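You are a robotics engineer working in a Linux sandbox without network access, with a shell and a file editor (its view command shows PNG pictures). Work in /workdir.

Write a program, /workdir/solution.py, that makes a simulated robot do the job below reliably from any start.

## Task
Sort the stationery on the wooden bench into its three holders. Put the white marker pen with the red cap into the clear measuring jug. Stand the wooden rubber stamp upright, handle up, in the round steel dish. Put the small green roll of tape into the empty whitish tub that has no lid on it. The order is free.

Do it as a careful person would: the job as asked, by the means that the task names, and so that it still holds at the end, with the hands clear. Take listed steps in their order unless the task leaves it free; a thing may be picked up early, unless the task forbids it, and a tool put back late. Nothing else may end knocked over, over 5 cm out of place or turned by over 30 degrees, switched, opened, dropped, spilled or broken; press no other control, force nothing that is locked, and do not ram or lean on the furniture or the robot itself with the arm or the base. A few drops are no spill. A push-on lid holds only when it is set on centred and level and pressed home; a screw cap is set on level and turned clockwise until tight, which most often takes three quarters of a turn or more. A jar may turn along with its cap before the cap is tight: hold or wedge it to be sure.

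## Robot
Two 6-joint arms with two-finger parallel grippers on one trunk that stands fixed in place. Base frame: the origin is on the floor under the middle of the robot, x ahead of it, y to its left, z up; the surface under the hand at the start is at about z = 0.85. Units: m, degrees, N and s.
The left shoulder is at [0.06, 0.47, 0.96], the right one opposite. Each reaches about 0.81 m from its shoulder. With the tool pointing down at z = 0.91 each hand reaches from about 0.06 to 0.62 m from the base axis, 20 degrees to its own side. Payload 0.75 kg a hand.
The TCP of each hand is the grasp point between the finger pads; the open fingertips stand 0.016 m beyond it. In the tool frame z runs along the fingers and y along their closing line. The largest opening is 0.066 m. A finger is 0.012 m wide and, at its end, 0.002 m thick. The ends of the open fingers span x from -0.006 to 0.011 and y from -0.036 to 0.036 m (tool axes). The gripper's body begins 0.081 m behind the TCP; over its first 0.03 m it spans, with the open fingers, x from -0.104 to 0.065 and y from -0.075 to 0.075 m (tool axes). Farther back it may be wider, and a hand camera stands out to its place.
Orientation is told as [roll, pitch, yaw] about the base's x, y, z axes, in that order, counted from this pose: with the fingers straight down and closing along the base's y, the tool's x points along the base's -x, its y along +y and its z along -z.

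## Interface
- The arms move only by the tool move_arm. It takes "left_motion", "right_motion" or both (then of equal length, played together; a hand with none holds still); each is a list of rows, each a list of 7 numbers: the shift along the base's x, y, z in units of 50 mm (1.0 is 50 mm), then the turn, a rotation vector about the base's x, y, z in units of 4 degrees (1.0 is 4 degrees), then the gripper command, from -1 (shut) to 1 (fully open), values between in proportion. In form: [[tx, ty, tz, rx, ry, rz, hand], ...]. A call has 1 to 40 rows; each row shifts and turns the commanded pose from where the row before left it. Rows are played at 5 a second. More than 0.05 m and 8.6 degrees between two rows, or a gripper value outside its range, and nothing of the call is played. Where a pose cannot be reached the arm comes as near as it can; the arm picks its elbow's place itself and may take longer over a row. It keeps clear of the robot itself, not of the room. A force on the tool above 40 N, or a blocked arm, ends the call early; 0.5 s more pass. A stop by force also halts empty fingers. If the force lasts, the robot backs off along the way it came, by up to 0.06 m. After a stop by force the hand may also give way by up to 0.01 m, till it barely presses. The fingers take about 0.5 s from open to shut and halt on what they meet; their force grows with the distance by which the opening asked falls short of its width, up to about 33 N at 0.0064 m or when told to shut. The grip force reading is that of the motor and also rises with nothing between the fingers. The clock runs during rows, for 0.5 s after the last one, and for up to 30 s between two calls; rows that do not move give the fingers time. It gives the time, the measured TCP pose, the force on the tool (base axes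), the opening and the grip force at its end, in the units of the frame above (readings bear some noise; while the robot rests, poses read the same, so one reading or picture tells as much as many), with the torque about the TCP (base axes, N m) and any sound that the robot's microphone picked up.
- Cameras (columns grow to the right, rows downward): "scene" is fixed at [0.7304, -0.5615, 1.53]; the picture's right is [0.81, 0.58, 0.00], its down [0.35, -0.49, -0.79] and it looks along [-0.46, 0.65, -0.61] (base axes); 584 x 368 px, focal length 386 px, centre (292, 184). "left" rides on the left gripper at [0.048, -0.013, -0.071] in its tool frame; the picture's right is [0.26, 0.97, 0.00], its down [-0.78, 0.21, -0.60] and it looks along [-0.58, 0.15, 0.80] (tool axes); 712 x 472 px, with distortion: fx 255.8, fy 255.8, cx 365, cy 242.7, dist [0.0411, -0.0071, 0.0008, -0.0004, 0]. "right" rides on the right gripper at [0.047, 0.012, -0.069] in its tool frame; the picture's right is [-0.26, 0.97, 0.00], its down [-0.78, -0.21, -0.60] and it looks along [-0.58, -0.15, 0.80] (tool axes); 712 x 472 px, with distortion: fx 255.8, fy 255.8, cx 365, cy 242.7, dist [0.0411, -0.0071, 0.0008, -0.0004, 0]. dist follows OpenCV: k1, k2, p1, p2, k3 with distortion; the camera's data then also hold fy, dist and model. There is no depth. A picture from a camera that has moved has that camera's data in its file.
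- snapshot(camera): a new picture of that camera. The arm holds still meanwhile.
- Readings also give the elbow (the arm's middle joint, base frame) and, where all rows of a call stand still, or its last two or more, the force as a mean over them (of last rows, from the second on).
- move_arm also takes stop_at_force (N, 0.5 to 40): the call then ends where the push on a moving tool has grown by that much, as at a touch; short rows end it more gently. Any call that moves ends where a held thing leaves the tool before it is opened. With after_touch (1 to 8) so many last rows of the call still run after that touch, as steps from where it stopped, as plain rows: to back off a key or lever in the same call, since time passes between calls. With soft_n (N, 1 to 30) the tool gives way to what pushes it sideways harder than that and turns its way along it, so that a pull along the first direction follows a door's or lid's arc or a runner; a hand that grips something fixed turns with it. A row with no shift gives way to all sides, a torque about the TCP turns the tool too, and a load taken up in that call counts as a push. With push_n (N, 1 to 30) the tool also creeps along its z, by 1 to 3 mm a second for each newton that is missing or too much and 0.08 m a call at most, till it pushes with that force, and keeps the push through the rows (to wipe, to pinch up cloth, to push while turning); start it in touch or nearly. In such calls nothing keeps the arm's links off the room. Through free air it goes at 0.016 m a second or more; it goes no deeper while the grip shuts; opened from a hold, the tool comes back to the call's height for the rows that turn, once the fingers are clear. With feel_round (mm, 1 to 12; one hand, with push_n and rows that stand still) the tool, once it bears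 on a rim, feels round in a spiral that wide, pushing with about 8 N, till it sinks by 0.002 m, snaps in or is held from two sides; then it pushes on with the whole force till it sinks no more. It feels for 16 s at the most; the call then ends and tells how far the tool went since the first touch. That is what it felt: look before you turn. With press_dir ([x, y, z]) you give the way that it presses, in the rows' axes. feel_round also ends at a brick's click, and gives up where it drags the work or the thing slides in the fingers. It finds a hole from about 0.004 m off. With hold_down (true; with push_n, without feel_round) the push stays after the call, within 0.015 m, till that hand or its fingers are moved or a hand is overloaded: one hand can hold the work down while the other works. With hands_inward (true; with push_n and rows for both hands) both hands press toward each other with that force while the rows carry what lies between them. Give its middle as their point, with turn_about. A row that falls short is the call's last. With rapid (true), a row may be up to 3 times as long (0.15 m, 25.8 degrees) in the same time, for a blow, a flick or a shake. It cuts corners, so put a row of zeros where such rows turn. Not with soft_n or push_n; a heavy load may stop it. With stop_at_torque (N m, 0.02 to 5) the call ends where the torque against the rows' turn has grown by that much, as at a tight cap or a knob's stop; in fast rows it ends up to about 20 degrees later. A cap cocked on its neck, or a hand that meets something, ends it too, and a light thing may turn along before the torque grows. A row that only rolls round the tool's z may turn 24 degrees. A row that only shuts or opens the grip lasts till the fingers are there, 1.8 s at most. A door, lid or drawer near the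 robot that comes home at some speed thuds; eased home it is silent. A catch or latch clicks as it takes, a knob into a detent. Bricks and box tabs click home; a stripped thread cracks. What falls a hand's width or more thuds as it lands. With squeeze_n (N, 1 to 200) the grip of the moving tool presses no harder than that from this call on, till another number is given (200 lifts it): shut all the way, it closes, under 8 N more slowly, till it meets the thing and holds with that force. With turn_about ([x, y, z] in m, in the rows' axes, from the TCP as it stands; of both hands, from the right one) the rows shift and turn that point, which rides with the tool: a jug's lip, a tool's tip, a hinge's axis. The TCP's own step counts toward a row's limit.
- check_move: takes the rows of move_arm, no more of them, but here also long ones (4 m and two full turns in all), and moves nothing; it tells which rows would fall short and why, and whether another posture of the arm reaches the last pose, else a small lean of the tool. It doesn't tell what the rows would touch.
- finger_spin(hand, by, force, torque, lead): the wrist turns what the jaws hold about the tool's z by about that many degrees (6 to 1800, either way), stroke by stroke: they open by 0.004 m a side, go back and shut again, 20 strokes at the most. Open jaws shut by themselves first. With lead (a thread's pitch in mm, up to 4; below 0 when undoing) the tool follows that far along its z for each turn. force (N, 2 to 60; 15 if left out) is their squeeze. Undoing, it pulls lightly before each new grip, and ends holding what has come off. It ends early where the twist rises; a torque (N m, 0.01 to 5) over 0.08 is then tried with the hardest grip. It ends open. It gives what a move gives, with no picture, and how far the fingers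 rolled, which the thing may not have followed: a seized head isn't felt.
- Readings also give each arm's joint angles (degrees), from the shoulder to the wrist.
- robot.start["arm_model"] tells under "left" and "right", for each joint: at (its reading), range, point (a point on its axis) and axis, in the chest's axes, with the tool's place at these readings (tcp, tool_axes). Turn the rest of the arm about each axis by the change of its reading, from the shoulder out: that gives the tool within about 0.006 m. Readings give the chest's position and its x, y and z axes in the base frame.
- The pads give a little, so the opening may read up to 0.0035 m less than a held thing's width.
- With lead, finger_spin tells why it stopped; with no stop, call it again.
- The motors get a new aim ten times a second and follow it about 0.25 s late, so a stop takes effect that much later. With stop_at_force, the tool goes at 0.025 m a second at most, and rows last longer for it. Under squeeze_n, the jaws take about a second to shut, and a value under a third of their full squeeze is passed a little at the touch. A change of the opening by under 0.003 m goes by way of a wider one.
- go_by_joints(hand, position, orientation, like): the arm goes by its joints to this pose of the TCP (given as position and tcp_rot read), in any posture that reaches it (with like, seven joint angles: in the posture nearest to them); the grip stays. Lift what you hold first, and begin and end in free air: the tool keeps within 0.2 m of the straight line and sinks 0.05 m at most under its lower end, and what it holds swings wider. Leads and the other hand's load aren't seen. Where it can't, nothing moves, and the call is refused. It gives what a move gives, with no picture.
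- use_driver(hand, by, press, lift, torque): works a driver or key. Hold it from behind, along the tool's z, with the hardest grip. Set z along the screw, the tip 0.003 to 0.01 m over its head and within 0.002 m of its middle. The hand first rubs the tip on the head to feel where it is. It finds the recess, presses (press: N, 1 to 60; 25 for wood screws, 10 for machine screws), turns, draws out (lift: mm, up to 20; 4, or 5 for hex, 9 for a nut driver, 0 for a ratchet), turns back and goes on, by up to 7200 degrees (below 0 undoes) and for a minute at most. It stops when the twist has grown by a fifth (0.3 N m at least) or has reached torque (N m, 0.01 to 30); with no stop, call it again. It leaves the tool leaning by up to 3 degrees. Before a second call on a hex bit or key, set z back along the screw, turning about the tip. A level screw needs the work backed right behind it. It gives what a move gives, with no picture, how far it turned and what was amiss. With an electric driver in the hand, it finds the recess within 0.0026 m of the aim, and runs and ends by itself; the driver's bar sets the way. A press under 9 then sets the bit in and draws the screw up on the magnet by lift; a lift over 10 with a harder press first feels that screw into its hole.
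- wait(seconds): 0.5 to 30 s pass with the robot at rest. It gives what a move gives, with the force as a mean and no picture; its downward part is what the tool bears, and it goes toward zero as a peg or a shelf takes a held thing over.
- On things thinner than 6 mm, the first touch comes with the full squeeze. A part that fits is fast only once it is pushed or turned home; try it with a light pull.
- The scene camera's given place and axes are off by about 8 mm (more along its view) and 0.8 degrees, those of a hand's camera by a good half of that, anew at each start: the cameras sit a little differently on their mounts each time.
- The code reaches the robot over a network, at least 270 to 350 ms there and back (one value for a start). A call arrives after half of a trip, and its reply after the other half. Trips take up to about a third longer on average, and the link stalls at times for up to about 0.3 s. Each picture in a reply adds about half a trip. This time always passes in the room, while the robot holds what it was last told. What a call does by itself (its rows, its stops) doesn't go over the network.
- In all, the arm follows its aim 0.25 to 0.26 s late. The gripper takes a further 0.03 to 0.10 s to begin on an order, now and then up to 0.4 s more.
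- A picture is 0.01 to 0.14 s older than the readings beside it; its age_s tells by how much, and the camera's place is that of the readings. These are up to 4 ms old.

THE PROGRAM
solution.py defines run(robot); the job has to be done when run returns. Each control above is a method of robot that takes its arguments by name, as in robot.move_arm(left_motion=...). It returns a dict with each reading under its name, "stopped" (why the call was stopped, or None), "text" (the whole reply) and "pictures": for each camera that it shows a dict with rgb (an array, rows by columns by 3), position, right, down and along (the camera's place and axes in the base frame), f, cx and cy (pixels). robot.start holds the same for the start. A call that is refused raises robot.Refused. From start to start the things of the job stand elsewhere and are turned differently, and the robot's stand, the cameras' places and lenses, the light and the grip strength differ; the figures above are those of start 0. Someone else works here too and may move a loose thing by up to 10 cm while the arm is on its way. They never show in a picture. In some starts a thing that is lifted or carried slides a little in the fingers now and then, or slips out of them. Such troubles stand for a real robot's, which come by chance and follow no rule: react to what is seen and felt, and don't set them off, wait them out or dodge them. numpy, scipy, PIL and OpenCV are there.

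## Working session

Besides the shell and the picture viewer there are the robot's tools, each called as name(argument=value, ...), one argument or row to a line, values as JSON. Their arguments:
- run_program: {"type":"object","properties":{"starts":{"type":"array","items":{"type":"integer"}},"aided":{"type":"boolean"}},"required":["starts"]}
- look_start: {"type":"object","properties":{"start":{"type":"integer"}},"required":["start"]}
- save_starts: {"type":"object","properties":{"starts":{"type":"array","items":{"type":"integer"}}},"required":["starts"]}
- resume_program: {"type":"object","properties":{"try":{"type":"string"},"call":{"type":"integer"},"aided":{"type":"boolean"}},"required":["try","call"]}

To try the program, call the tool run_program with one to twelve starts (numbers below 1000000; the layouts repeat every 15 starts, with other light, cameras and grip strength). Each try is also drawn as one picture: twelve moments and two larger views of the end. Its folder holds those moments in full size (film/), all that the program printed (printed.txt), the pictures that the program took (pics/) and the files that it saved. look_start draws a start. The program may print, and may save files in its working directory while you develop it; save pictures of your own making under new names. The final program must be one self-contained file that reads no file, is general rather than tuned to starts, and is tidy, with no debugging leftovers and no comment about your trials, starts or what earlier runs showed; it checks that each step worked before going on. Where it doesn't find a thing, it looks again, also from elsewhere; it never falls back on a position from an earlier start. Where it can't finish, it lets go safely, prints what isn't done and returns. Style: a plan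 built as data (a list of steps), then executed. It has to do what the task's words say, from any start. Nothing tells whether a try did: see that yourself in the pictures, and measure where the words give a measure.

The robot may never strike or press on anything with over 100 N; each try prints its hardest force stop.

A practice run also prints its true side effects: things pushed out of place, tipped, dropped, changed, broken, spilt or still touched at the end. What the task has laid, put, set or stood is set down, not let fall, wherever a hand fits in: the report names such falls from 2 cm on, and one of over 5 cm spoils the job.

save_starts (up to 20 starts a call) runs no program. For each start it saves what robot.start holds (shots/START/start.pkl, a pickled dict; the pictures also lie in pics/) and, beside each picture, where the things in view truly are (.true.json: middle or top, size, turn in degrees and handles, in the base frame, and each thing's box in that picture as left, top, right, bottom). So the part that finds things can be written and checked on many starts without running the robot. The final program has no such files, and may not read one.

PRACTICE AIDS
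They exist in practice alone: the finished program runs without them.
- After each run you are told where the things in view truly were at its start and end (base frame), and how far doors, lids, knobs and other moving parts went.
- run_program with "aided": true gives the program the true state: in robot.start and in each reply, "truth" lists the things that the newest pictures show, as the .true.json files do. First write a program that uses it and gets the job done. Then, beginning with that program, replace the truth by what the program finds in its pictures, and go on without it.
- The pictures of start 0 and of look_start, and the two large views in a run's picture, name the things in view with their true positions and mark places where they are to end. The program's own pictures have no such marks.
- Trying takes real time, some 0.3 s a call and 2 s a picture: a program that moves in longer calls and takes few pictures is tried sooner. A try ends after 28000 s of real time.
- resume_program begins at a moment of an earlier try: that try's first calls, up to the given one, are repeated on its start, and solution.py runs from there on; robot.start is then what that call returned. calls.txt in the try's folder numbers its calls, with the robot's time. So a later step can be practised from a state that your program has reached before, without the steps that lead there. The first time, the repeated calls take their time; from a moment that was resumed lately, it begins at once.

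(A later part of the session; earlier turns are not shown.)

View /workdir/tmp/h0.png

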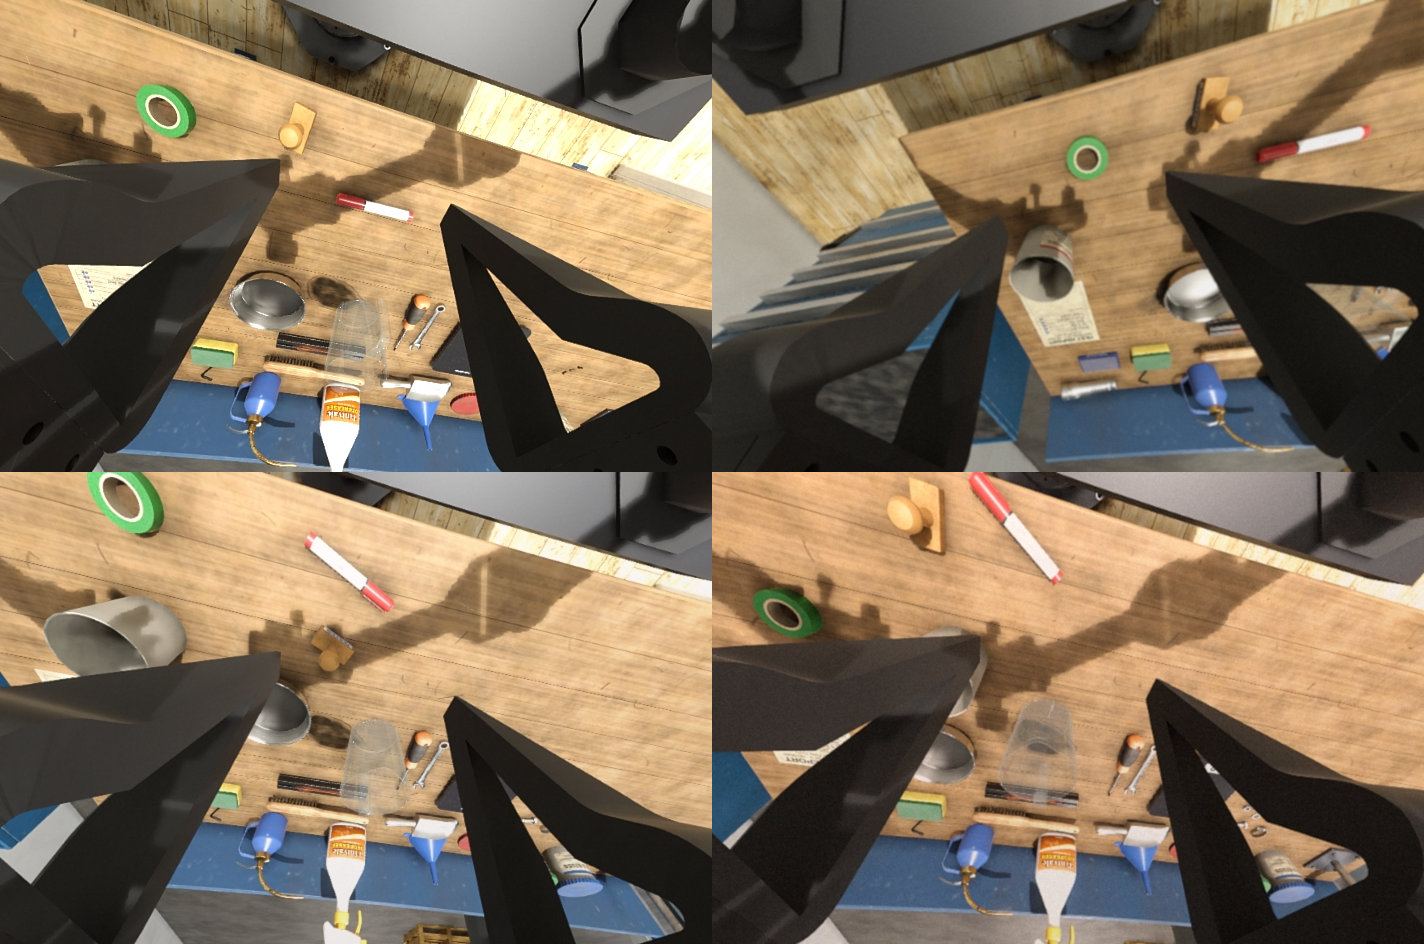

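View /workdir/tmp/jug.png

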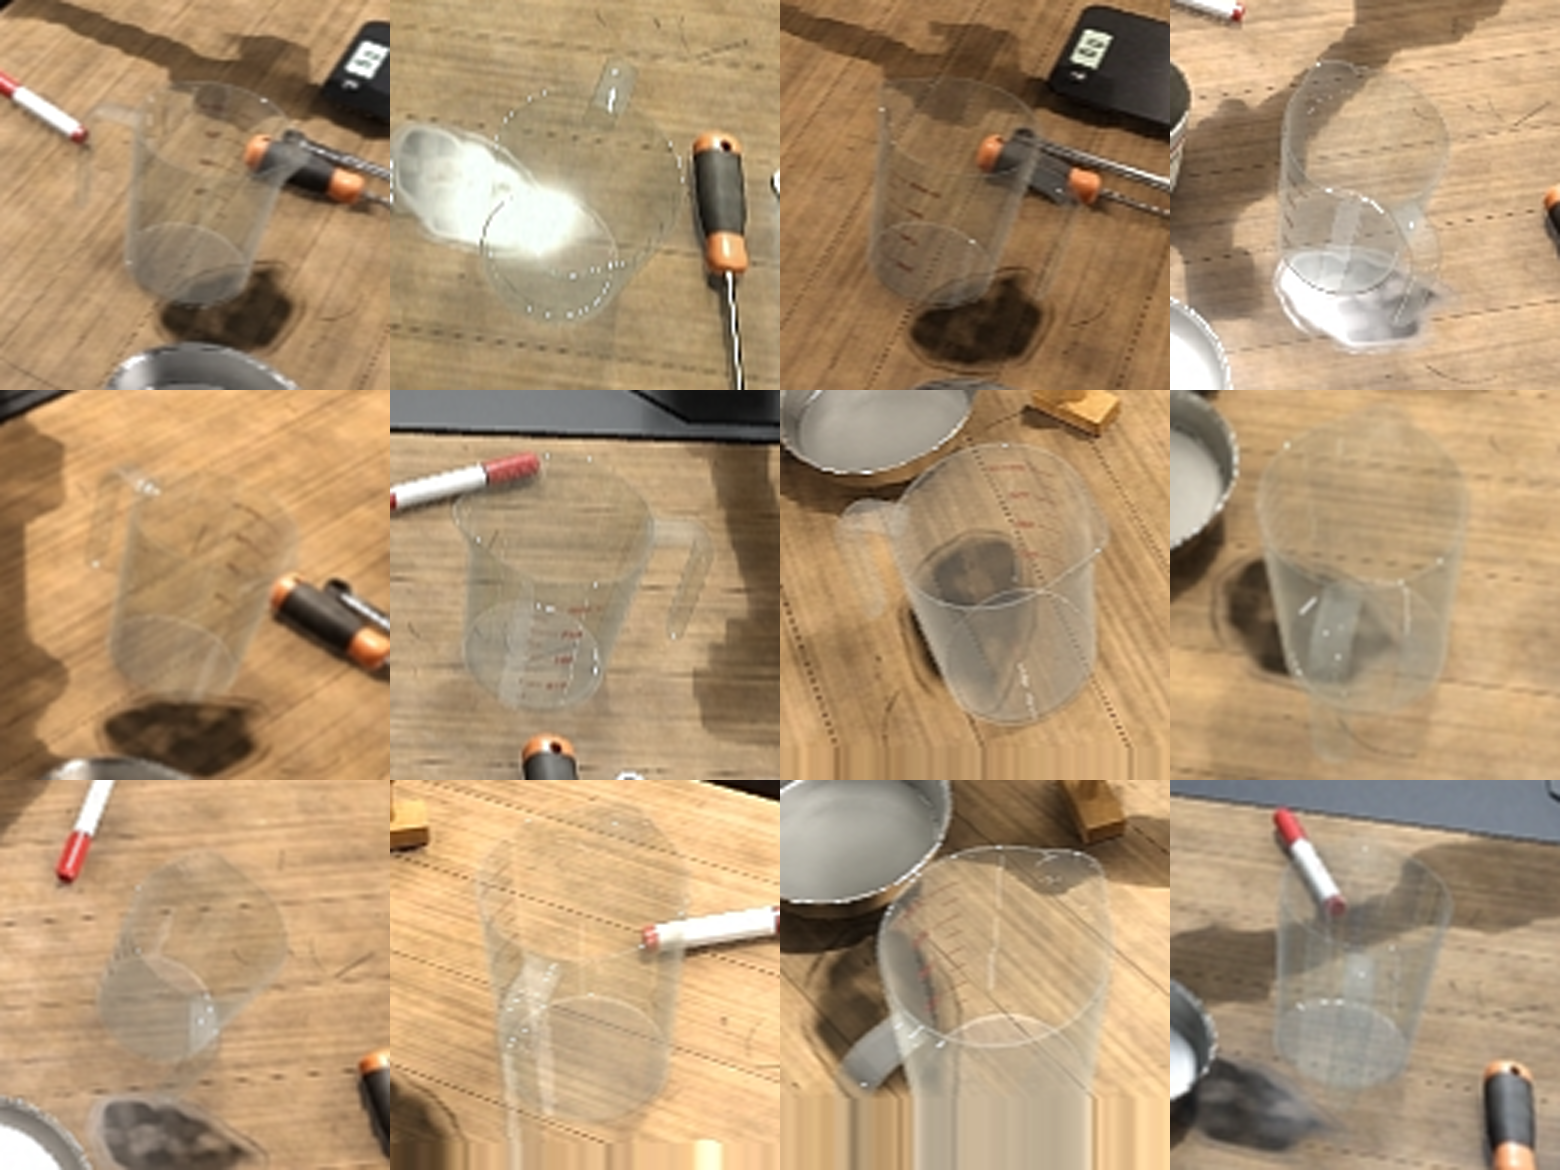

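```bash
cd /workdir; cat > solution.py <<'E'
import numpy as np, time, pickle, os, sys
def show(tag,r,h='right'):
    print(tag, r['time'], r[h+'_position'], r[h+'_tcp_rot'], r[h+'_contact_force'], r[h+'_gripper_width'], r[h+'_grasp_force'], r[h+'_joint angles'], r['stopped'], list(r.get('pictures',{})))
def run(robot):
    print(os.getcwd(), [a for a in dir(robot) if not a.startswith('_')])
    print(robot.start.keys())
    r=robot.move_arm(right_motion=[[0,0,0,0,0,0,1]]*2); show('still',r); print(r['text']); print(r.keys())
    for i in range(3):
        r=robot.move_arm(right_motion=[[0.5,0,0,0,0,0,1]]*2); show('x+50',r)
    r=robot.wait(seconds=1); show('wait',r)
    for i in range(3):
        r=robot.move_arm(right_motion=[[0,0,0,0,0,0,1]]*2); show('still',r)
    for i in range(3):
        r=robot.move_arm(right_motion=[[0,0,-0.5,0,0,0,1]]*2); show('z-50',r)
    for i in range(5):
        r=robot.move_arm(right_motion=[[0,0,0.04,0,0,0,1]]); show('z+2',r)
    for i in range(5):
        r=robot.move_arm(right_motion=[[0,0.04,0,0,0,0,1]]); show('y+2',r)
    r=robot.snapshot(camera='right'); print(r.keys(), r['text'])
    r=robot.move_arm(right_motion=[[0,0,0.2,0,-1,0,1]]*10); show('pitch',r)
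    r=robot.snapshot(camera='right')
    r=robot.move_arm(right_motion=[[0,0,0,0,0,1,-1]]*10); show('yaw',r)
    r=robot.snapshot(camera='right')
    r=robot.snapshot(camera='scene')
    r=robot.check_move(right_motion=[[10,0,0,0,0,0,1]]); print(r)
    r=robot.go_by_joints(hand='right',position=[0.4,-0.2,1.15],orientation=[0,-30,40]); show('gbj',r); print(r['text'])
    r=robot.move_arm(right_motion=[[0,0,0,0,0,0,0]]*3); show('still',r)
    r=robot.snapshot(camera='right')
    print(r.get('truth'))
E
```

```text
(no output)
```

run_program(
  starts=[0],
  aided=true,
)

```text
start 0: the program ran to its end; ended at 36 s after 31 calls; force stops 0; side effects: none; picture: runs/002_start0/film.png
truly, at the start (base frame, m): marker pen middle [0.318, 0.266, 0.859], turned 164.0 degrees; sample jug middle [0.512, 0.149, 0.922], turned -172.0 degrees; tested stamp middle [0.247, -0.022, 0.889], turned 58.0 degrees; parts dish top [0.615, -0.027, 0.864], turned 169.0 degrees; insulating tape middle [0.259, -0.114, 0.859], turned -106.0 degrees; returns tub middle [0.459, -0.22, 0.9], turned 97.0 degrees; parts scale tare button middle [0.564, 0.455, 0.869], slid to -0.0 (shut 0.0, open 0.002)
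truly, at the end (base frame, m): marker pen middle [0.318, 0.266, 0.859], turned 164.0 degrees; sample jug middle [0.512, 0.149, 0.922], turned -172.0 degrees; tested stamp middle [0.247, -0.022, 0.889], turned 58.0 degrees; parts dish top [0.615, -0.027, 0.864], turned 169.0 degrees; insulating tape middle [0.259, -0.114, 0.859], turned -106.0 degrees; returns tub middle [0.459, -0.22, 0.9], turned 97.0 degrees; steel parts dish middle [0.615, -0.027, 0.871], turned 169.0 degrees; test report card middle [0.65, -0.315, 0.85], turned -90.0 degrees; parts scale tare button middle [0.564, 0.455, 0.869], slid to -0.0 (shut 0.0, open 0.002)
truly, parts that move: parts scale tare button slides from 0 (shut) to 2 (open) mm: -0 at the start, -0 to -0 on the way, -0 at the end
0], 'now': -0.0, 'shut_open': [0.0, 0.002]}, {'name': 'steel parts dish', 'centre': [0.615, -0.027, 0.871], 'size': [0.15, 0.146, 0.042], 'yaw': 169.0, 'tilt': 0, 'foot_top_z': [0.85, 0.892]}], 'pictures': {}}
gbj 32.8 [0.3979, -0.1999, 1.1437] [-0.5, -29.3, 40.3] [-11.9, -8.6, -11.7] 0.0 25.7 [38.4, -3.8, 0.0, 83.3, 0.5, 71.2, -1.9] None []
time: 32.8
left_position: [0.301, 0.4702, 1.1786]
left_tcp_rot: [0.0, 0.2, 0.2]
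left_contact_force: [0.0, -1.3, -0.1]
left_moment: [0.05, 0.03, 0.02]
left_gripper_width: 0.0661
left_grasp_force: 0.1
left_joint angles: [-0.1, -17.9, 0.0, 85.4, 0.0, 112.7, 0.1]
left_elbow: [0.024, 0.4701, 1.2639]
right_position: [0.3979, -0.1999, 1.1437]
right_tcp_rot: [-0.5, -29.3, 40.3]
right_contact_force: [-11.9, -8.6, -11.7]
right_moment: [0.1, -0.29, -0.07]
right_gripper_width: 0.0
right_grasp_force: 25.7
right_joint angles: [38.4, -3.8, 0.0, 83.3, 0.5, 71.2, -1.9]
right_elbow: [0.091, -0.445, 1.2632]
chest position: [-0.0, -0.0, 0.9599]
chest axes: [[1.0, 0.0, 0.0], [0.0, 1.0, 0.0], [0.0, 0.0, 1.0]]
still 35.2 [0.3984, -0.2005, 1.1445] [-0.3, -29.3, 40.2] [-2.9, -3.0, -4.5] 0.0331 0.1 [38.2, -3.7, 0.0, 83.1, 0.7, 71.3, -2.0] None []
[{'name': 'marker pen', 'centre': [0.318, 0.266, 0.859], 'size': [0.135, 0.02, 0.018], 'yaw': 164.0, 'tilt': 0, 'foot_top_z': [0.85, 0.868]}, {'name': 'sample jug', 'centre': [0.512, 0.149, 0.922], 'size': [0.173, 0.12, 0.145], 'yaw': -172.0, 'tilt': 0, 'foot_top_z': [0.85, 0.995], 'handles': [[0.432, 0.137, 0.93]]}, {'name': 'tested stamp', 'centre': [0.247, -0.022, 0.889], 'size': [0.062, 0.03, 0.078], 'yaw': 58.0, 'tilt': 0, 'foot_top_z': [0.85, 0.928]}, {'name': 'parts dish', 'top': [0.615, -0.027, 0.864], 'size': [0.094, 0.094], 'yaw': 169.0}, {'name': 'insulating tape', 'centre': [0.259, -0.114, 0.859], 'size': [0.062, 0.062, 0.019], 'yaw': -106.0, 'tilt': 0, 'foot_top_z': [0.85, 0.869]}, {'name': 'returns tub', 'centre': [0.459, -0.22, 0.9], 'size': [0.106, 0.103, 0.1], 'yaw': 97.0, 'tilt': 0, 'foot_top_z': [0.85, 0.95]}, {'name': 'steel parts dish', 'centre': [0.615, -0.027, 0.871], 'size': [0.15, 0.146, 0.042], 'yaw': 169.0, 'tilt': 0, 'foot_top_z': [0.85, 0.892]}, {'name': 'test report card', 'centre': [0.65, -0.315, 0.85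], 'size': [0.148, 0.21, 0.0], 'yaw': -90.0, 'tilt': 0, 'foot_top_z': [0.85, 0.85]}, {'name': 'parts scale tare button', 'centre': [0.564, 0.455, 0.869], 'handles': [[0.564, 0.455, 0.871]], 'moves': 'slides', 'axis': [0.0, 0.0, -1.0], 'now': -0.0, 'shut_open': [0.0, 0.002]}]
```

```bash
cd /workdir; ls runs/002_start0 runs/002_start0/pics | head -70; cut -c1-420 runs/002_start0/printed.txt | grep -v '^left_\|^chest' | head -60; head -5 runs/002_start0/calls.txt | cut -c1-200
```

```text
runs/002_start0:
calls.txt
film
film.png
pics
printed.txt
solution.py

runs/002_start0/pics:
000_left.json
000_left.png
000_right.json
000_right.png
000_scene.json
000_scene.png
026_right.json
026_right.png
028_right.json
028_right.png
031_right.json
031_right.png
032_scene.json
032_scene.png
036_right.json
036_right.png
/workdir/runs/002_start0 ['Refused', 'start']
dict_keys(['stopped', 'text', 'time', 'left_position', 'left_tcp_rot', 'left_contact_force', 'left_moment', 'left_gripper_width', 'left_grasp_force', 'left_joint angles', 'left_elbow', 'right_position', 'right_tcp_rot', 'right_contact_force', 'right_moment', 'right_gripper_width', 'right_grasp_force', 'right_joint angles', 'right_elbow', 'chest position', 'chest axes', 'truth', 'pictures', 'arm_model'])
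still 1.1 [0.2593, -0.13, 1.1816] [-0.5, 0.3, 0.0] [2.1, 4.1, 4.5] 0.0661 0.0 [59.6, 14.9, 0.0, 45.8, 0.0, 119.9, 59.6] None []
time: 1.1
right_position: [0.2593, -0.13, 1.1816]
right_tcp_rot: [-0.5, 0.3, 0.0]
right_contact_force: [2.1, 4.1, 4.5]
right_mean force: [2.79, 4.64, 5.4]
right_moment: [-0.1, 0.05, -0.05]
right_gripper_width: 0.0661
right_grasp_force: 0.0
right_joint angles: [59.6, 14.9, 0.0, 45.8, 0.0, 119.9, 59.6]
right_elbow: [0.1278, -0.354, 1.235]
right joints allow a turn about the tool's z of: [110.0, -230.0]
dict_keys(['stopped', 'text', 'time', 'left_position', 'left_tcp_rot', 'left_contact_force', 'left_mean force', 'left_moment', 'left_gripper_width', 'left_grasp_force', 'left_joint angles', 'left_elbow', 'right_position', 'right_tcp_rot', 'right_contact_force', 'right_mean force', 'right_moment', 'right_gripper_width', 'right_grasp_force', 'right_joint angles', 'right_elbow', "right joints allow a turn about the tool
x+50 2.3 [0.3068, -0.1314, 1.1841] [-0.2, 0.1, -0.1] [-13.4, -18.4, -19.4] 0.0661 0.0 [53.9, 23.7, 0.0, 31.1, 0.0, 125.5, 53.9] None []
x+50 3.3 [0.3116, -0.1313, 1.1837] [-0.1, 0.1, -0.1] [-15.5, -18.9, -20.1] 0.0661 0.0 [53.4, 24.7, 0.0, 29.4, 0.0, 126.0, 53.5] None []
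x+50 4.4 [0.3164, -0.1331, 1.1836] [0.2, -0.1, -0.1] [-8.4, -10.7, -7.5] 0.0661 0.0 [52.7, 24.7, 0.0, 29.4, 0.1, 125.7, 52.8] None []
wait 6.2 [0.3166, -0.1331, 1.1836] [0.2, -0.1, -0.2] [-8.2, -9.3, -6.7] 0.0661 0.1 [52.7, 24.8, 0.0, 29.4, 0.1, 125.7, 52.8] None []
still 7.4 [0.3168, -0.133, 1.1835] [0.2, -0.1, -0.2] [-7.2, -8.0, -5.6] 0.0661 0.0 [52.7, 24.8, 0.0, 29.3, 0.1, 125.7, 52.8] None []
still 8.6 [0.3169, -0.1329, 1.1834] [0.2, -0.1, -0.2] [-7.3, -8.0, -6.9] 0.0661 0.1 [52.6, 24.8, 0.0, 29.3, 0.1, 125.7, 52.8] None []
still 9.8 [0.317, -0.1332, 1.1836] [0.2, -0.1, -0.2] [-6.7, -8.6, -6.1] 0.0661 0.2 [52.6, 24.8, 0.0, 29.3, 0.1, 125.7, 52.8] None []
z-50 11.0 [0.321, -0.1282, 1.1211] [-1.2, 1.0, -0.1] [14.1, 19.8, 12.3] 0.0661 0.1 [52.6, 18.3, 0.0, 53.3, 0.1, 110.0, 52.7] None []
z-50 12.2 [0.3199, -0.1299, 1.0707] [-1.2, 0.9, -0.1] [12.6, 17.8, 6.9] 0.0661 0.0 [52.6, 15.1, 0.0, 67.9, 0.1, 98.5, 52.6] None []
z-50 13.4 [0.3186, -0.1317, 1.02] [-1.2, 1.0, 0.0] [12.6, 16.3, 5.4] 0.0661 0.0 [52.6, 14.3, 0.0, 78.8, 0.1, 88.5, 52.6] None []
z+2 14.4 [0.3184, -0.1319, 1.0204] [-1.1, 0.9, -0.1] [8.3, 10.6, -0.9] 0.0661 0.1 [52.6, 14.1, 0.0, 79.0, 0.1, 88.3, 52.6] None []
z+2 15.4 [0.3176, -0.133, 1.0205] [-1.4, 1.1, -0.1] [-1.6, -0.2, -8.0] 0.0661 0.0 [52.6, 14.1, 0.0, 79.0, 0.1, 88.7, 52.6] None []
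z+2 16.5 [0.3173, -0.1334, 1.0226] [-1.4, 1.2, -0.1] [-1.1, -1.1, -9.2] 0.0661 0.0 [52.6, 14.0, 0.0, 78.7, 0.1, 89.1, 52.6] None []
z+2 17.5 [0.3173, -0.1335, 1.0242] [-1.4, 1.1, -0.1] [-0.3, -1.9, -9.1] 0.0661 0.1 [52.6, 14.0, 0.0, 78.5, 0.1, 89.4, 52.6] None []
z+2 18.5 [0.3176, -0.1329, 1.027] [-1.3, 1.1, -0.1] [-2.0, -0.8, -8.4] 0.0661 0.1 [52.6, 14.0, 0.0, 77.9, 0.1, 89.8, 52.6] None []
y+2 19.5 [0.3183, -0.1324, 1.0293] [-1.1, 0.9, -0.1] [-2.8, -4.3, -9.2] 0.0661 0.1 [52.5, 14.0, 0.0, 77.5, 0.1, 90.0, 52.6] None []
y+2 20.6 [0.3187, -0.1307, 1.0322] [-0.8, 0.6, -0.1] [-4.8, -6.7, -8.7] 0.0661 0.1 [52.7, 13.9, 0.0, 77.0, 0.1, 90.1, 52.7] None []
y+2 21.6 [0.3187, -0.129, 1.0354] [-0.5, 0.4, -0.1] [-5.7, -10.3, -7.5] 0.0661 0.0 [52.8, 13.9, 0.0, 76.4, 0.1, 90.3, 52.9] None []
y+2 22.5 [0.3173, -0.1274, 1.0365] [-0.3, 0.3, -0.1] [-7.6, -10.0, -7.7] 0.0661 0.1 [53.1, 13.9, 0.0, 76.1, 0.1, 90.4, 53.1] None []
y+2 23.6 [0.3171, -0.126, 1.0388] [-0.1, 0.2, -0.1] [-8.9, -13.4, -8.4] 0.0661 0.1 [53.2, 13.9, 0.0, 75.7, 0.1, 90.5, 53.3] None []
dict_keys(['stopped', 'text', 'taken', 'truth', 'pictures']) taken
pitch 26.9 [0.3194, -0.1179, 1.1297] [-1.9, -39.2, 1.7] [7.3, 17.2, 7.7] 0.0661 0.0 [69.4, 4.0, 0.0, 80.4, -36.9, 82.4, 69.0] None []
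yaw 30.2 [0.3186, -0.1188, 1.1324] [-0.1, -38.7, 40.5] [7.9, 14.0, 7.5] 0.0 26.2 [58.8, -8.0, 0.0, 93.6, -13.5, 57.9, 21.7] None []
{'stopped': None, 'text': 'right hand would fall short: row 1 (row 1: the arm is stretched; short by 0.23 m and 0.0 degrees; no clear posture reaches the last pose from here)', 'right hand would fall short': 'row 1 (row 1: the arm is stretched; short by 0.23 m and 0.0 degrees; no clear posture reaches the last pose from here)', 'truth': [{'name': 'marker pen', 'centre': [0.318, 0.266, 0.859], 'size': [0.135, 0.02, 0.
gbj 32.8 [0.3979, -0.1999, 1.1437] [-0.5, -29.3, 40.3] [-11.9, -8.6, -11.7] 0.0 25.7 [38.4, -3.8, 0.0, 83.3, 0.5, 71.2, -1.9] None []
time: 32.8
right_position: [0.3979, -0.1999, 1.1437]
right_tcp_rot: [-0.5, -29.3, 40.3]
right_contact_force: [-11.9, -8.6, -11.7]
right_moment: [0.1, -0.29, -0.07]
right_gripper_width: 0.0
right_grasp_force: 25.7
right_joint angles: [38.4, -3.8, 0.0, 83.3, 0.5, 71.2, -1.9]
right_elbow: [0.091, -0.445, 1.2632]
still 35.2 [0.3984, -0.2005, 1.1445] [-0.3, -29.3, 40.2] [-2.9, -3.0, -4.5] 0.0331 0.1 [38.2, -3.7, 0.0, 83.1, 0.7, 71.3, -2.0] None []
[{'name': 'marker pen', 'centre': [0.318, 0.266, 0.859], 'size': [0.135, 0.02, 0.018], 'yaw': 164.0, 'tilt': 0, 'foot_top_z': [0.85, 0.868]}, {'name': 'sample jug', 'centre': [0.512, 0.149, 0.922], 'size': [0.173, 0.12, 0.145], 'yaw': -172.0, 'tilt': 0, 'foot_top_z': [0.85, 0.995], 'handles': [[0.432, 0.137, 0.93]]}, {'name': 'tested stamp', 'centre': [0.247, -0.022, 0.889], 'size': [0.062, 0.03, 0.078], 'yaw': 58.0,
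1 1.1 s move_arm
2 2.3 s move_arm
3 3.3 s move_arm
4 4.4 s move_arm
5 6.2 s wait
```

```bash
cd /workdir; cat > tmp/mont.py <<'E'
import sys,cv2,numpy as np
def mont(ims,cols,scale=1.0,labels=None):
    h=max(i.shape[0] for i in ims);w=max(i.shape[1] for i in ims)
    o=[]
    for k,i in enumerate(ims):
        if i.ndim==2: i=cv2.cvtColor(i,cv2.COLOR_GRAY2BGR)
        c=np.zeros((h,w,3),np.uint8);c[:i.shape[0],:i.shape[1]]=i
        if scale!=1: c=cv2.resize(c,None,fx=scale,fy=scale,interpolation=cv2.INTER_AREA if scale<1 else cv2.INTER_CUBIC)
        if labels: cv2.putText(c,str(labels[k]),(3,14),0,0.5,(0,0,0),3);cv2.putText(c,str(labels[k]),(3,14),0,0.5,(0,255,255),1)
        o.append(c)
    while len(o)%cols:o.append(np.zeros_like(o[0]))
    return np.vstack([np.hstack(o[i:i+cols]) for i in range(0,len(o),cols)])
if __name__=='__main__':
    out,cols,scale=sys.argv[1],int(sys.argv[2]),float(sys.argv[3])
    fs=sys.argv[4:]
    cv2.imwrite(out,mont([cv2.imread(f) for f in fs],cols,scale,[f.split('/')[-1][:-4] for f in fs]))
E
python3 tmp/mont.py tmp/m.png 2 1 runs/002_start0/pics/0{26,28,31}_right.png runs/002_start0/pics/032_scene.png
cat > tmp/chk.py <<'E'
import numpy as np, cv2, json
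def proj(c,P):
    R=np.array([c['right'],c['down'],c['along']]);q=(np.atleast_2d(P)-c['position'])@R.T
    x=q[:,:2]/q[:,2:];r2=(x**2).sum(1,keepdims=True)
    if 'dist' in c: x=x*(1+c['dist'][0]*r2+c['dist'][1]*r2**2)
    return x*c['f']+[c['cx'],c['cy']]
for s in range(12):
  for cam in ['scene','left','right']:
    c=json.load(open(f'shots/{s}/pics/000_{cam}.json'))
    o=[]
    for t in json.load(open(f'shots/{s}/pics/000_{cam}.true.json'))['things']:
        if 'box' in t and t['name'] in('insulating tape','marker pen','tested stamp'):
            b=t['box']
            if min(b)>0 and b[2]<711: o.append((t['name'][:6],np.round(np.array([b[0]+b[2],b[1]+b[3]])/2-proj(c,t['centre'])[0],0).tolist()))
    print(s,cam,o)
E
python3 tmp/chk.py
```

```text
0 scene [('marker', [4.0, 3.0]), ('tested', [5.0, 6.0]), ('insula', [4.0, 5.0])]
0 left []
0 right [('tested', [-10.0, 19.0]), ('insula', [0.0, 15.0])]
1 scene [('marker', [1.0, -4.0]), ('tested', [-0.0, -2.0]), ('insula', [-0.0, -5.0])]
1 left [('marker', [-5.0, 10.0]), ('tested', [2.0, 4.0]), ('insula', [2.0, 6.0])]
1 right [('marker', [1.0, 13.0]), ('tested', [2.0, 7.0]), ('insula', [5.0, 5.0])]
2 scene [('marker', [-2.0, -3.0]), ('tested', [-5.0, -5.0]), ('insula', [-3.0, -5.0])]
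2 left []
2 right []
3 scene [('marker', [-1.0, -3.0]), ('tested', [-2.0, -1.0]), ('insula', [-1.0, -5.0])]
3 left []
3 right []
4 scene [('marker', [1.0, -3.0]), ('tested', [1.0, -1.0]), ('insula', [2.0, -5.0])]
4 left [('marker', [12.0, -1.0]), ('tested', [11.0, -1.0])]
4 right []
5 scene [('marker', [4.0, 2.0]), ('tested', [6.0, 4.0]), ('insula', [5.0, 0.0])]
5 left [('tested', [-7.0, 1.0]), ('insula', [-7.0, 6.0])]
5 right [('tested', [1.0, -14.0]), ('insula', [4.0, -9.0])]
6 scene [('marker', [-4.0, 1.0]), ('tested', [-4.0, 2.0]), ('insula', [-2.0, -2.0])]
6 left [('marker', [-4.0, -7.0]), ('tested', [-4.0, -10.0])]
6 right []
7 scene [('marker', [-1.0, 3.0]), ('tested', [-1.0, 6.0]), ('insula', [-0.0, 3.0])]
7 left []
7 right []
8 scene [('marker', [-5.0, 2.0]), ('tested', [-4.0, 4.0]), ('insula', [-3.0, 1.0])]
8 left []
8 right [('insula', [-4.0, -5.0])]
9 scene [('marker', [-3.0, 1.0]), ('tested', [-2.0, 4.0]), ('insula', [-2.0, 2.0])]
9 left []
9 right [('tested', [-3.0, 1.0]), ('insula', [-2.0, 6.0])]
10 scene [('marker', [7.0, -6.0]), ('tested', [8.0, -3.0]), ('insula', [5.0, -6.0])]
10 left [('marker', [-9.0, 4.0])]
10 right [('marker', [9.0, -3.0]), ('tested', [-3.0, -5.0]), ('insula', [2.0, -9.0])]
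11 scene [('marker', [2.0, -1.0]), ('tested', [3.0, -1.0]), ('insula', [2.0, -1.0])]
11 left []
11 right [('marker', [20.0, -0.0]), ('tested', [3.0, -4.0]), ('insula', [5.0, -5.0])]
```

View /workdir/tmp/m.png

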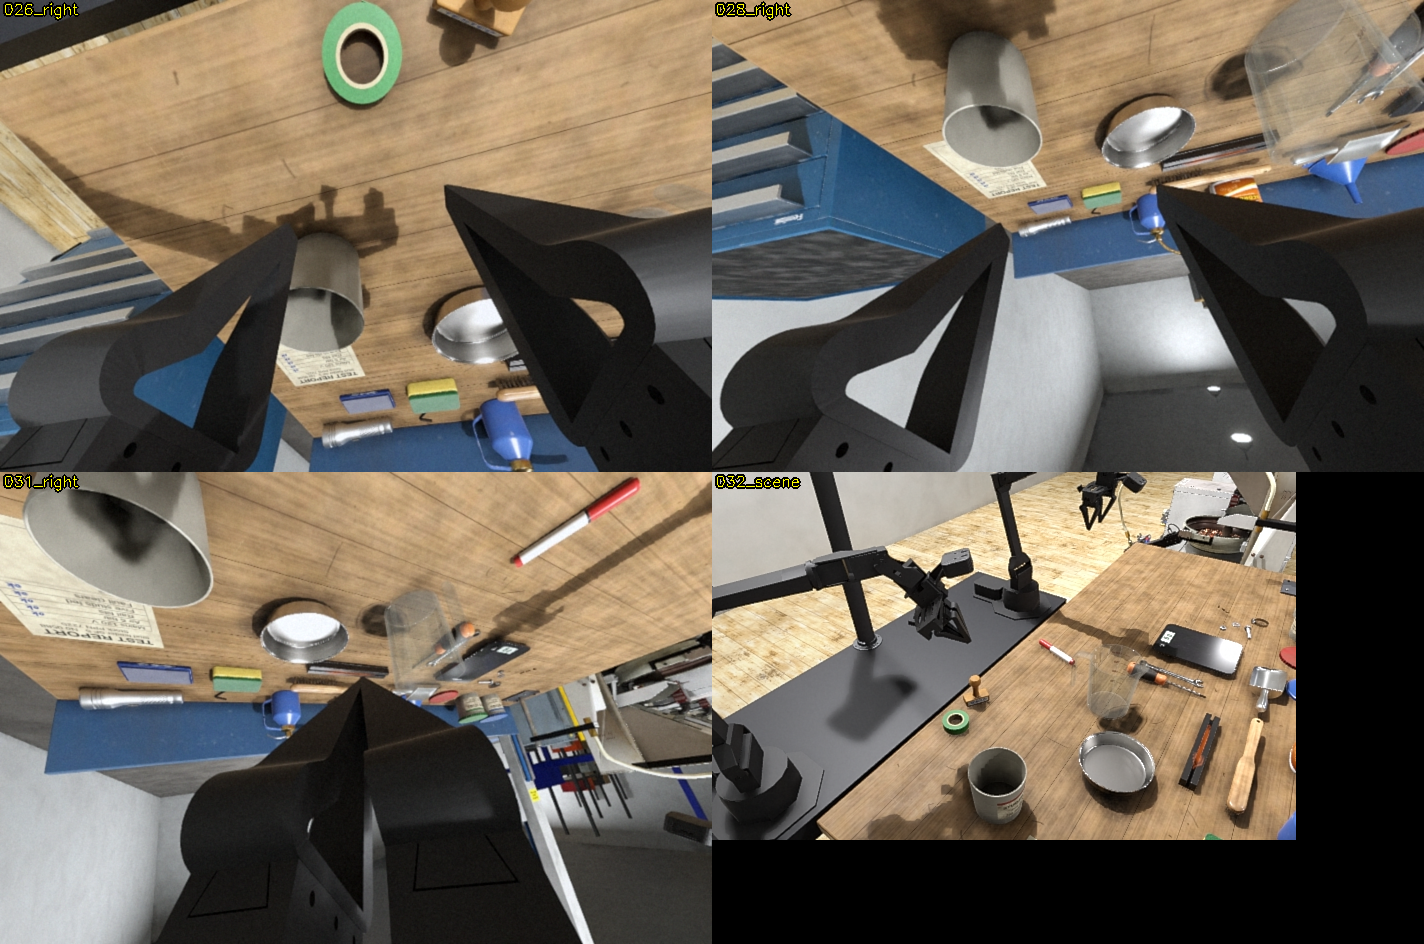

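```bash
cd /workdir; mkdir -p dev; cat > dev/kin.py <<'E'
import numpy as np
from scipy.spatial.transform import Rotation as Rot
DOWN=np.diag([-1.,1,-1])
L1,L2,L3,DEL=0.3058,0.3000,0.1998,np.radians(11.25)
SH={'left':np.array([0.06,0.47,0.96]),'right':np.array([0.06,-0.47,0.96])}
SG={'left':-1,'right':1}
LO=np.array([-175,-104,2,-175,-105,-175.]);HI=np.array([175,70,178,175,126,175.])
def rx(a): c,s=np.cos(a),np.sin(a); return np.array([[1,0,0],[0,c,-s],[0,s,c]])
def ry(a): c,s=np.cos(a),np.sin(a); return np.array([[c,0,s],[0,1,0],[-s,0,c]])
def rz(a): c,s=np.cos(a),np.sin(a); return np.array([[c,-s,0],[s,c,0],[0,0,1]])
TOOL=np.array([[0,0,1.],[0,1,0],[-1,0,0]])
def rpy2R(r): return Rot.from_euler('xyz',r,degrees=True).as_matrix()@DOWN
def R2rpy(R): return Rot.from_matrix(R@DOWN).as_euler('xyz',degrees=True)
def q6(j): return np.array([j[0],j[1],j[3],j[4],j[5],j[6]],float)
def q7(q): return [float(x) for x in (q[0],q[1],0,q[2],q[3],q[4],q[5])]
def fk(h,q,full=False):
    s=SG[h];q=np.radians(q)
    A=rz(s*q[0]);e=SH[h]+A@np.array([np.sin(q[1]+DEL),0,np.cos(q[1]+DEL)])*L1
    F=A@ry(q[1]+q[2]-np.pi/2);w=e+F[:,0]*L2
    G=F@rx(s*q[3]);H=G@ry(q[4])
    R=H@rx(s*q[5])@TOOL;p=w+R[:,2]*L3
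    if full: return p,R,[SH[h],SH[h],e,w,w,w],[s*np.array([0,0,1.]),A[:,1],A[:,1],s*F[:,0],G[:,1],s*R[:,2]]
    return p,R
def ik(h,p,R,flip=False):
    s=SG[h];w=p-R[:,2]*L3-SH[h];az=np.arctan2(w[1],w[0]);r=np.hypot(w[0],w[1]);d=np.linalg.norm(w)
    if d>L1+L2-0.003 or d<0.1: return None
    a=np.arccos((L1**2+d*d-L2**2)/(2*L1*d));b=np.arccos((L1**2+L2**2-d*d)/(2*L1*L2))
    u=np.arctan2(r,w[2])-a;q2=u-DEL;q3=np.pi-b+DEL
    M=(rz(az)@ry(q2+q3-np.pi/2)).T@R@TOOL.T
    q5=np.arccos(np.clip(M[0,0],-1,1))*(-1 if flip else 1);sg=np.sign(q5) or 1
    q4=np.arctan2(sg*M[1,0],-sg*M[2,0]);q6_=np.arctan2(sg*M[0,1],sg*M[0,2])
    q=np.degrees([s*az,q2,q3,s*q4,q5,s*q6_])
    return q if np.all(q>=LO) and np.all(q<=HI) else None
def tool(az,tilt,roll=0):
    return rz(np.radians(az))@ry(-np.radians(tilt))@rz(np.radians(roll))@DOWN
E
cat > tmp/t.py <<'E'
import sys;sys.path.insert(0,'/workdir/dev')
from kin import *
for h,j,p,r in [('right',[69.4, 4.0, 0.0, 80.4, -36.9, 82.4, 69.0],[0.3194, -0.1179, 1.1297],[-1.9, -39.2, 1.7]),('right',[58.8, -8.0, 0.0, 93.6, -13.5, 57.9, 21.7],[0.3186, -0.1188, 1.1324],[-0.1, -38.7, 40.5]),('left',[0.1, -17.9, 0.0, 85.4, -0.1, 112.8, 0.1],[0.3012, 0.4698, 1.1787],[.1,.3,.1])]:
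    P,R=fk(h,q6(j));print(P-p,R2rpy(R)-r,ik(h,np.array(p),rpy2R(r))-q6(j))
E
python3 tmp/t.py
cat > solution.py <<'E'
import numpy as np, pickle, sys
sys.path.insert(0,'/workdir/dev')
from kin import *
def run(robot):
    rng=np.random.default_rng(1)
    log=[]
    def snap(h,r,tag):
        p=robot.snapshot(camera=h)['pictures'][h]
        log.append(dict(h=h,tag=tag,pic=p,r={k:v for k,v in r.items() if k not in('pictures','text')}))
    log.append(dict(h='scene',pic=robot.start['pictures']['scene'],r={'truth':robot.start['truth']}))
    for h,o in(('right','left'),('left','right')):
        s=SG[h]
        robot.go_by_joints(hand=o,position=[0.3,0.5*s,1.16],orientation=[0,0,0])
        poses=[]
        while len(poses)<20:
            p=np.array([rng.uniform(.25,.62),-s*rng.uniform(-.05,.35),rng.uniform(1.08,1.16)])
            az=np.degrees(np.arctan2(*(p-SH[h])[1::-1]))
            R=tool(az+rng.uniform(-70,70)*(len(poses)%2),rng.uniform(-10,40),rng.choice([0,0,0,90,-90,160,-160])+rng.uniform(-10,10))
            q=ik(h,p,R)
            if q is None or q[2]<25 or abs(q[4])<15 or q[4]>120: continue
            cam=p+R@[.048,0,-.07];al=R@[-.4,0,.92]
            hit=cam+al*(0.85-cam[2])/al[2]
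            if al[2]<-.4 and .25<hit[0]<.8 and -.25<hit[1]<.5: poses.append((p,R,q))
        for i,(p,R,q) in enumerate(poses):
            try: r=robot.go_by_joints(hand=h,position=p.tolist(),orientation=R2rpy(R).tolist(),like=q7(q))
            except robot.Refused as e: print('refused',e); continue
            r=robot.wait(seconds=0.5)
            print(h,i,np.round(1000*(r[h+'_position']-p),1),np.round(q6(r[h+'_joint angles'])-q,1),r['stopped'])
            snap(h,r,i)
            if i in(3,8):
                for d in ([.6,0,0,0,0,0],[0,.6,0,0,0,0],[0,0,0,2,0,0],[0,0,0,0,0,2]):
                    d=np.array(d)
                    for sg in(1,-1):
                        r=robot.move_arm(**{h+'_motion':[list(sg*d)+[1],list(-sg*d)+[1],[0]*6+[1]]})
                        print('  ',sg*d,np.round(1000*(r[h+'_position']-p),1),np.round(q6(r[h+'_joint angles'])-q,1))
                        if i==3: snap(h,r,(i,sg*d))
    pickle.dump(log,open('log.pkl','wb'))
E
```

```text
[-5.33961004e-05 -8.44845827e-05 -4.32142326e-04] [0.01222741 0.13142733 0.04148011] [ 0.05350588  0.02056251 -0.05334714 -0.14487425  0.04747334  0.07753646]
[ 5.07271180e-04  3.63355430e-04 -2.39743287e-05] [-0.02783622  0.00837034  0.06250473] [ 0.05259231 -0.10969466  0.11481966 -0.05270778  0.00376516  0.11886979]
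[-4.95058218e-04  1.01359678e-04  5.06315301e-05] [-0.00708738 -0.00019295 -0.06124669] [ 0.0293493   0.08556291 -0.06422635 -0.00715598 -0.02097445  0.08785801]
```

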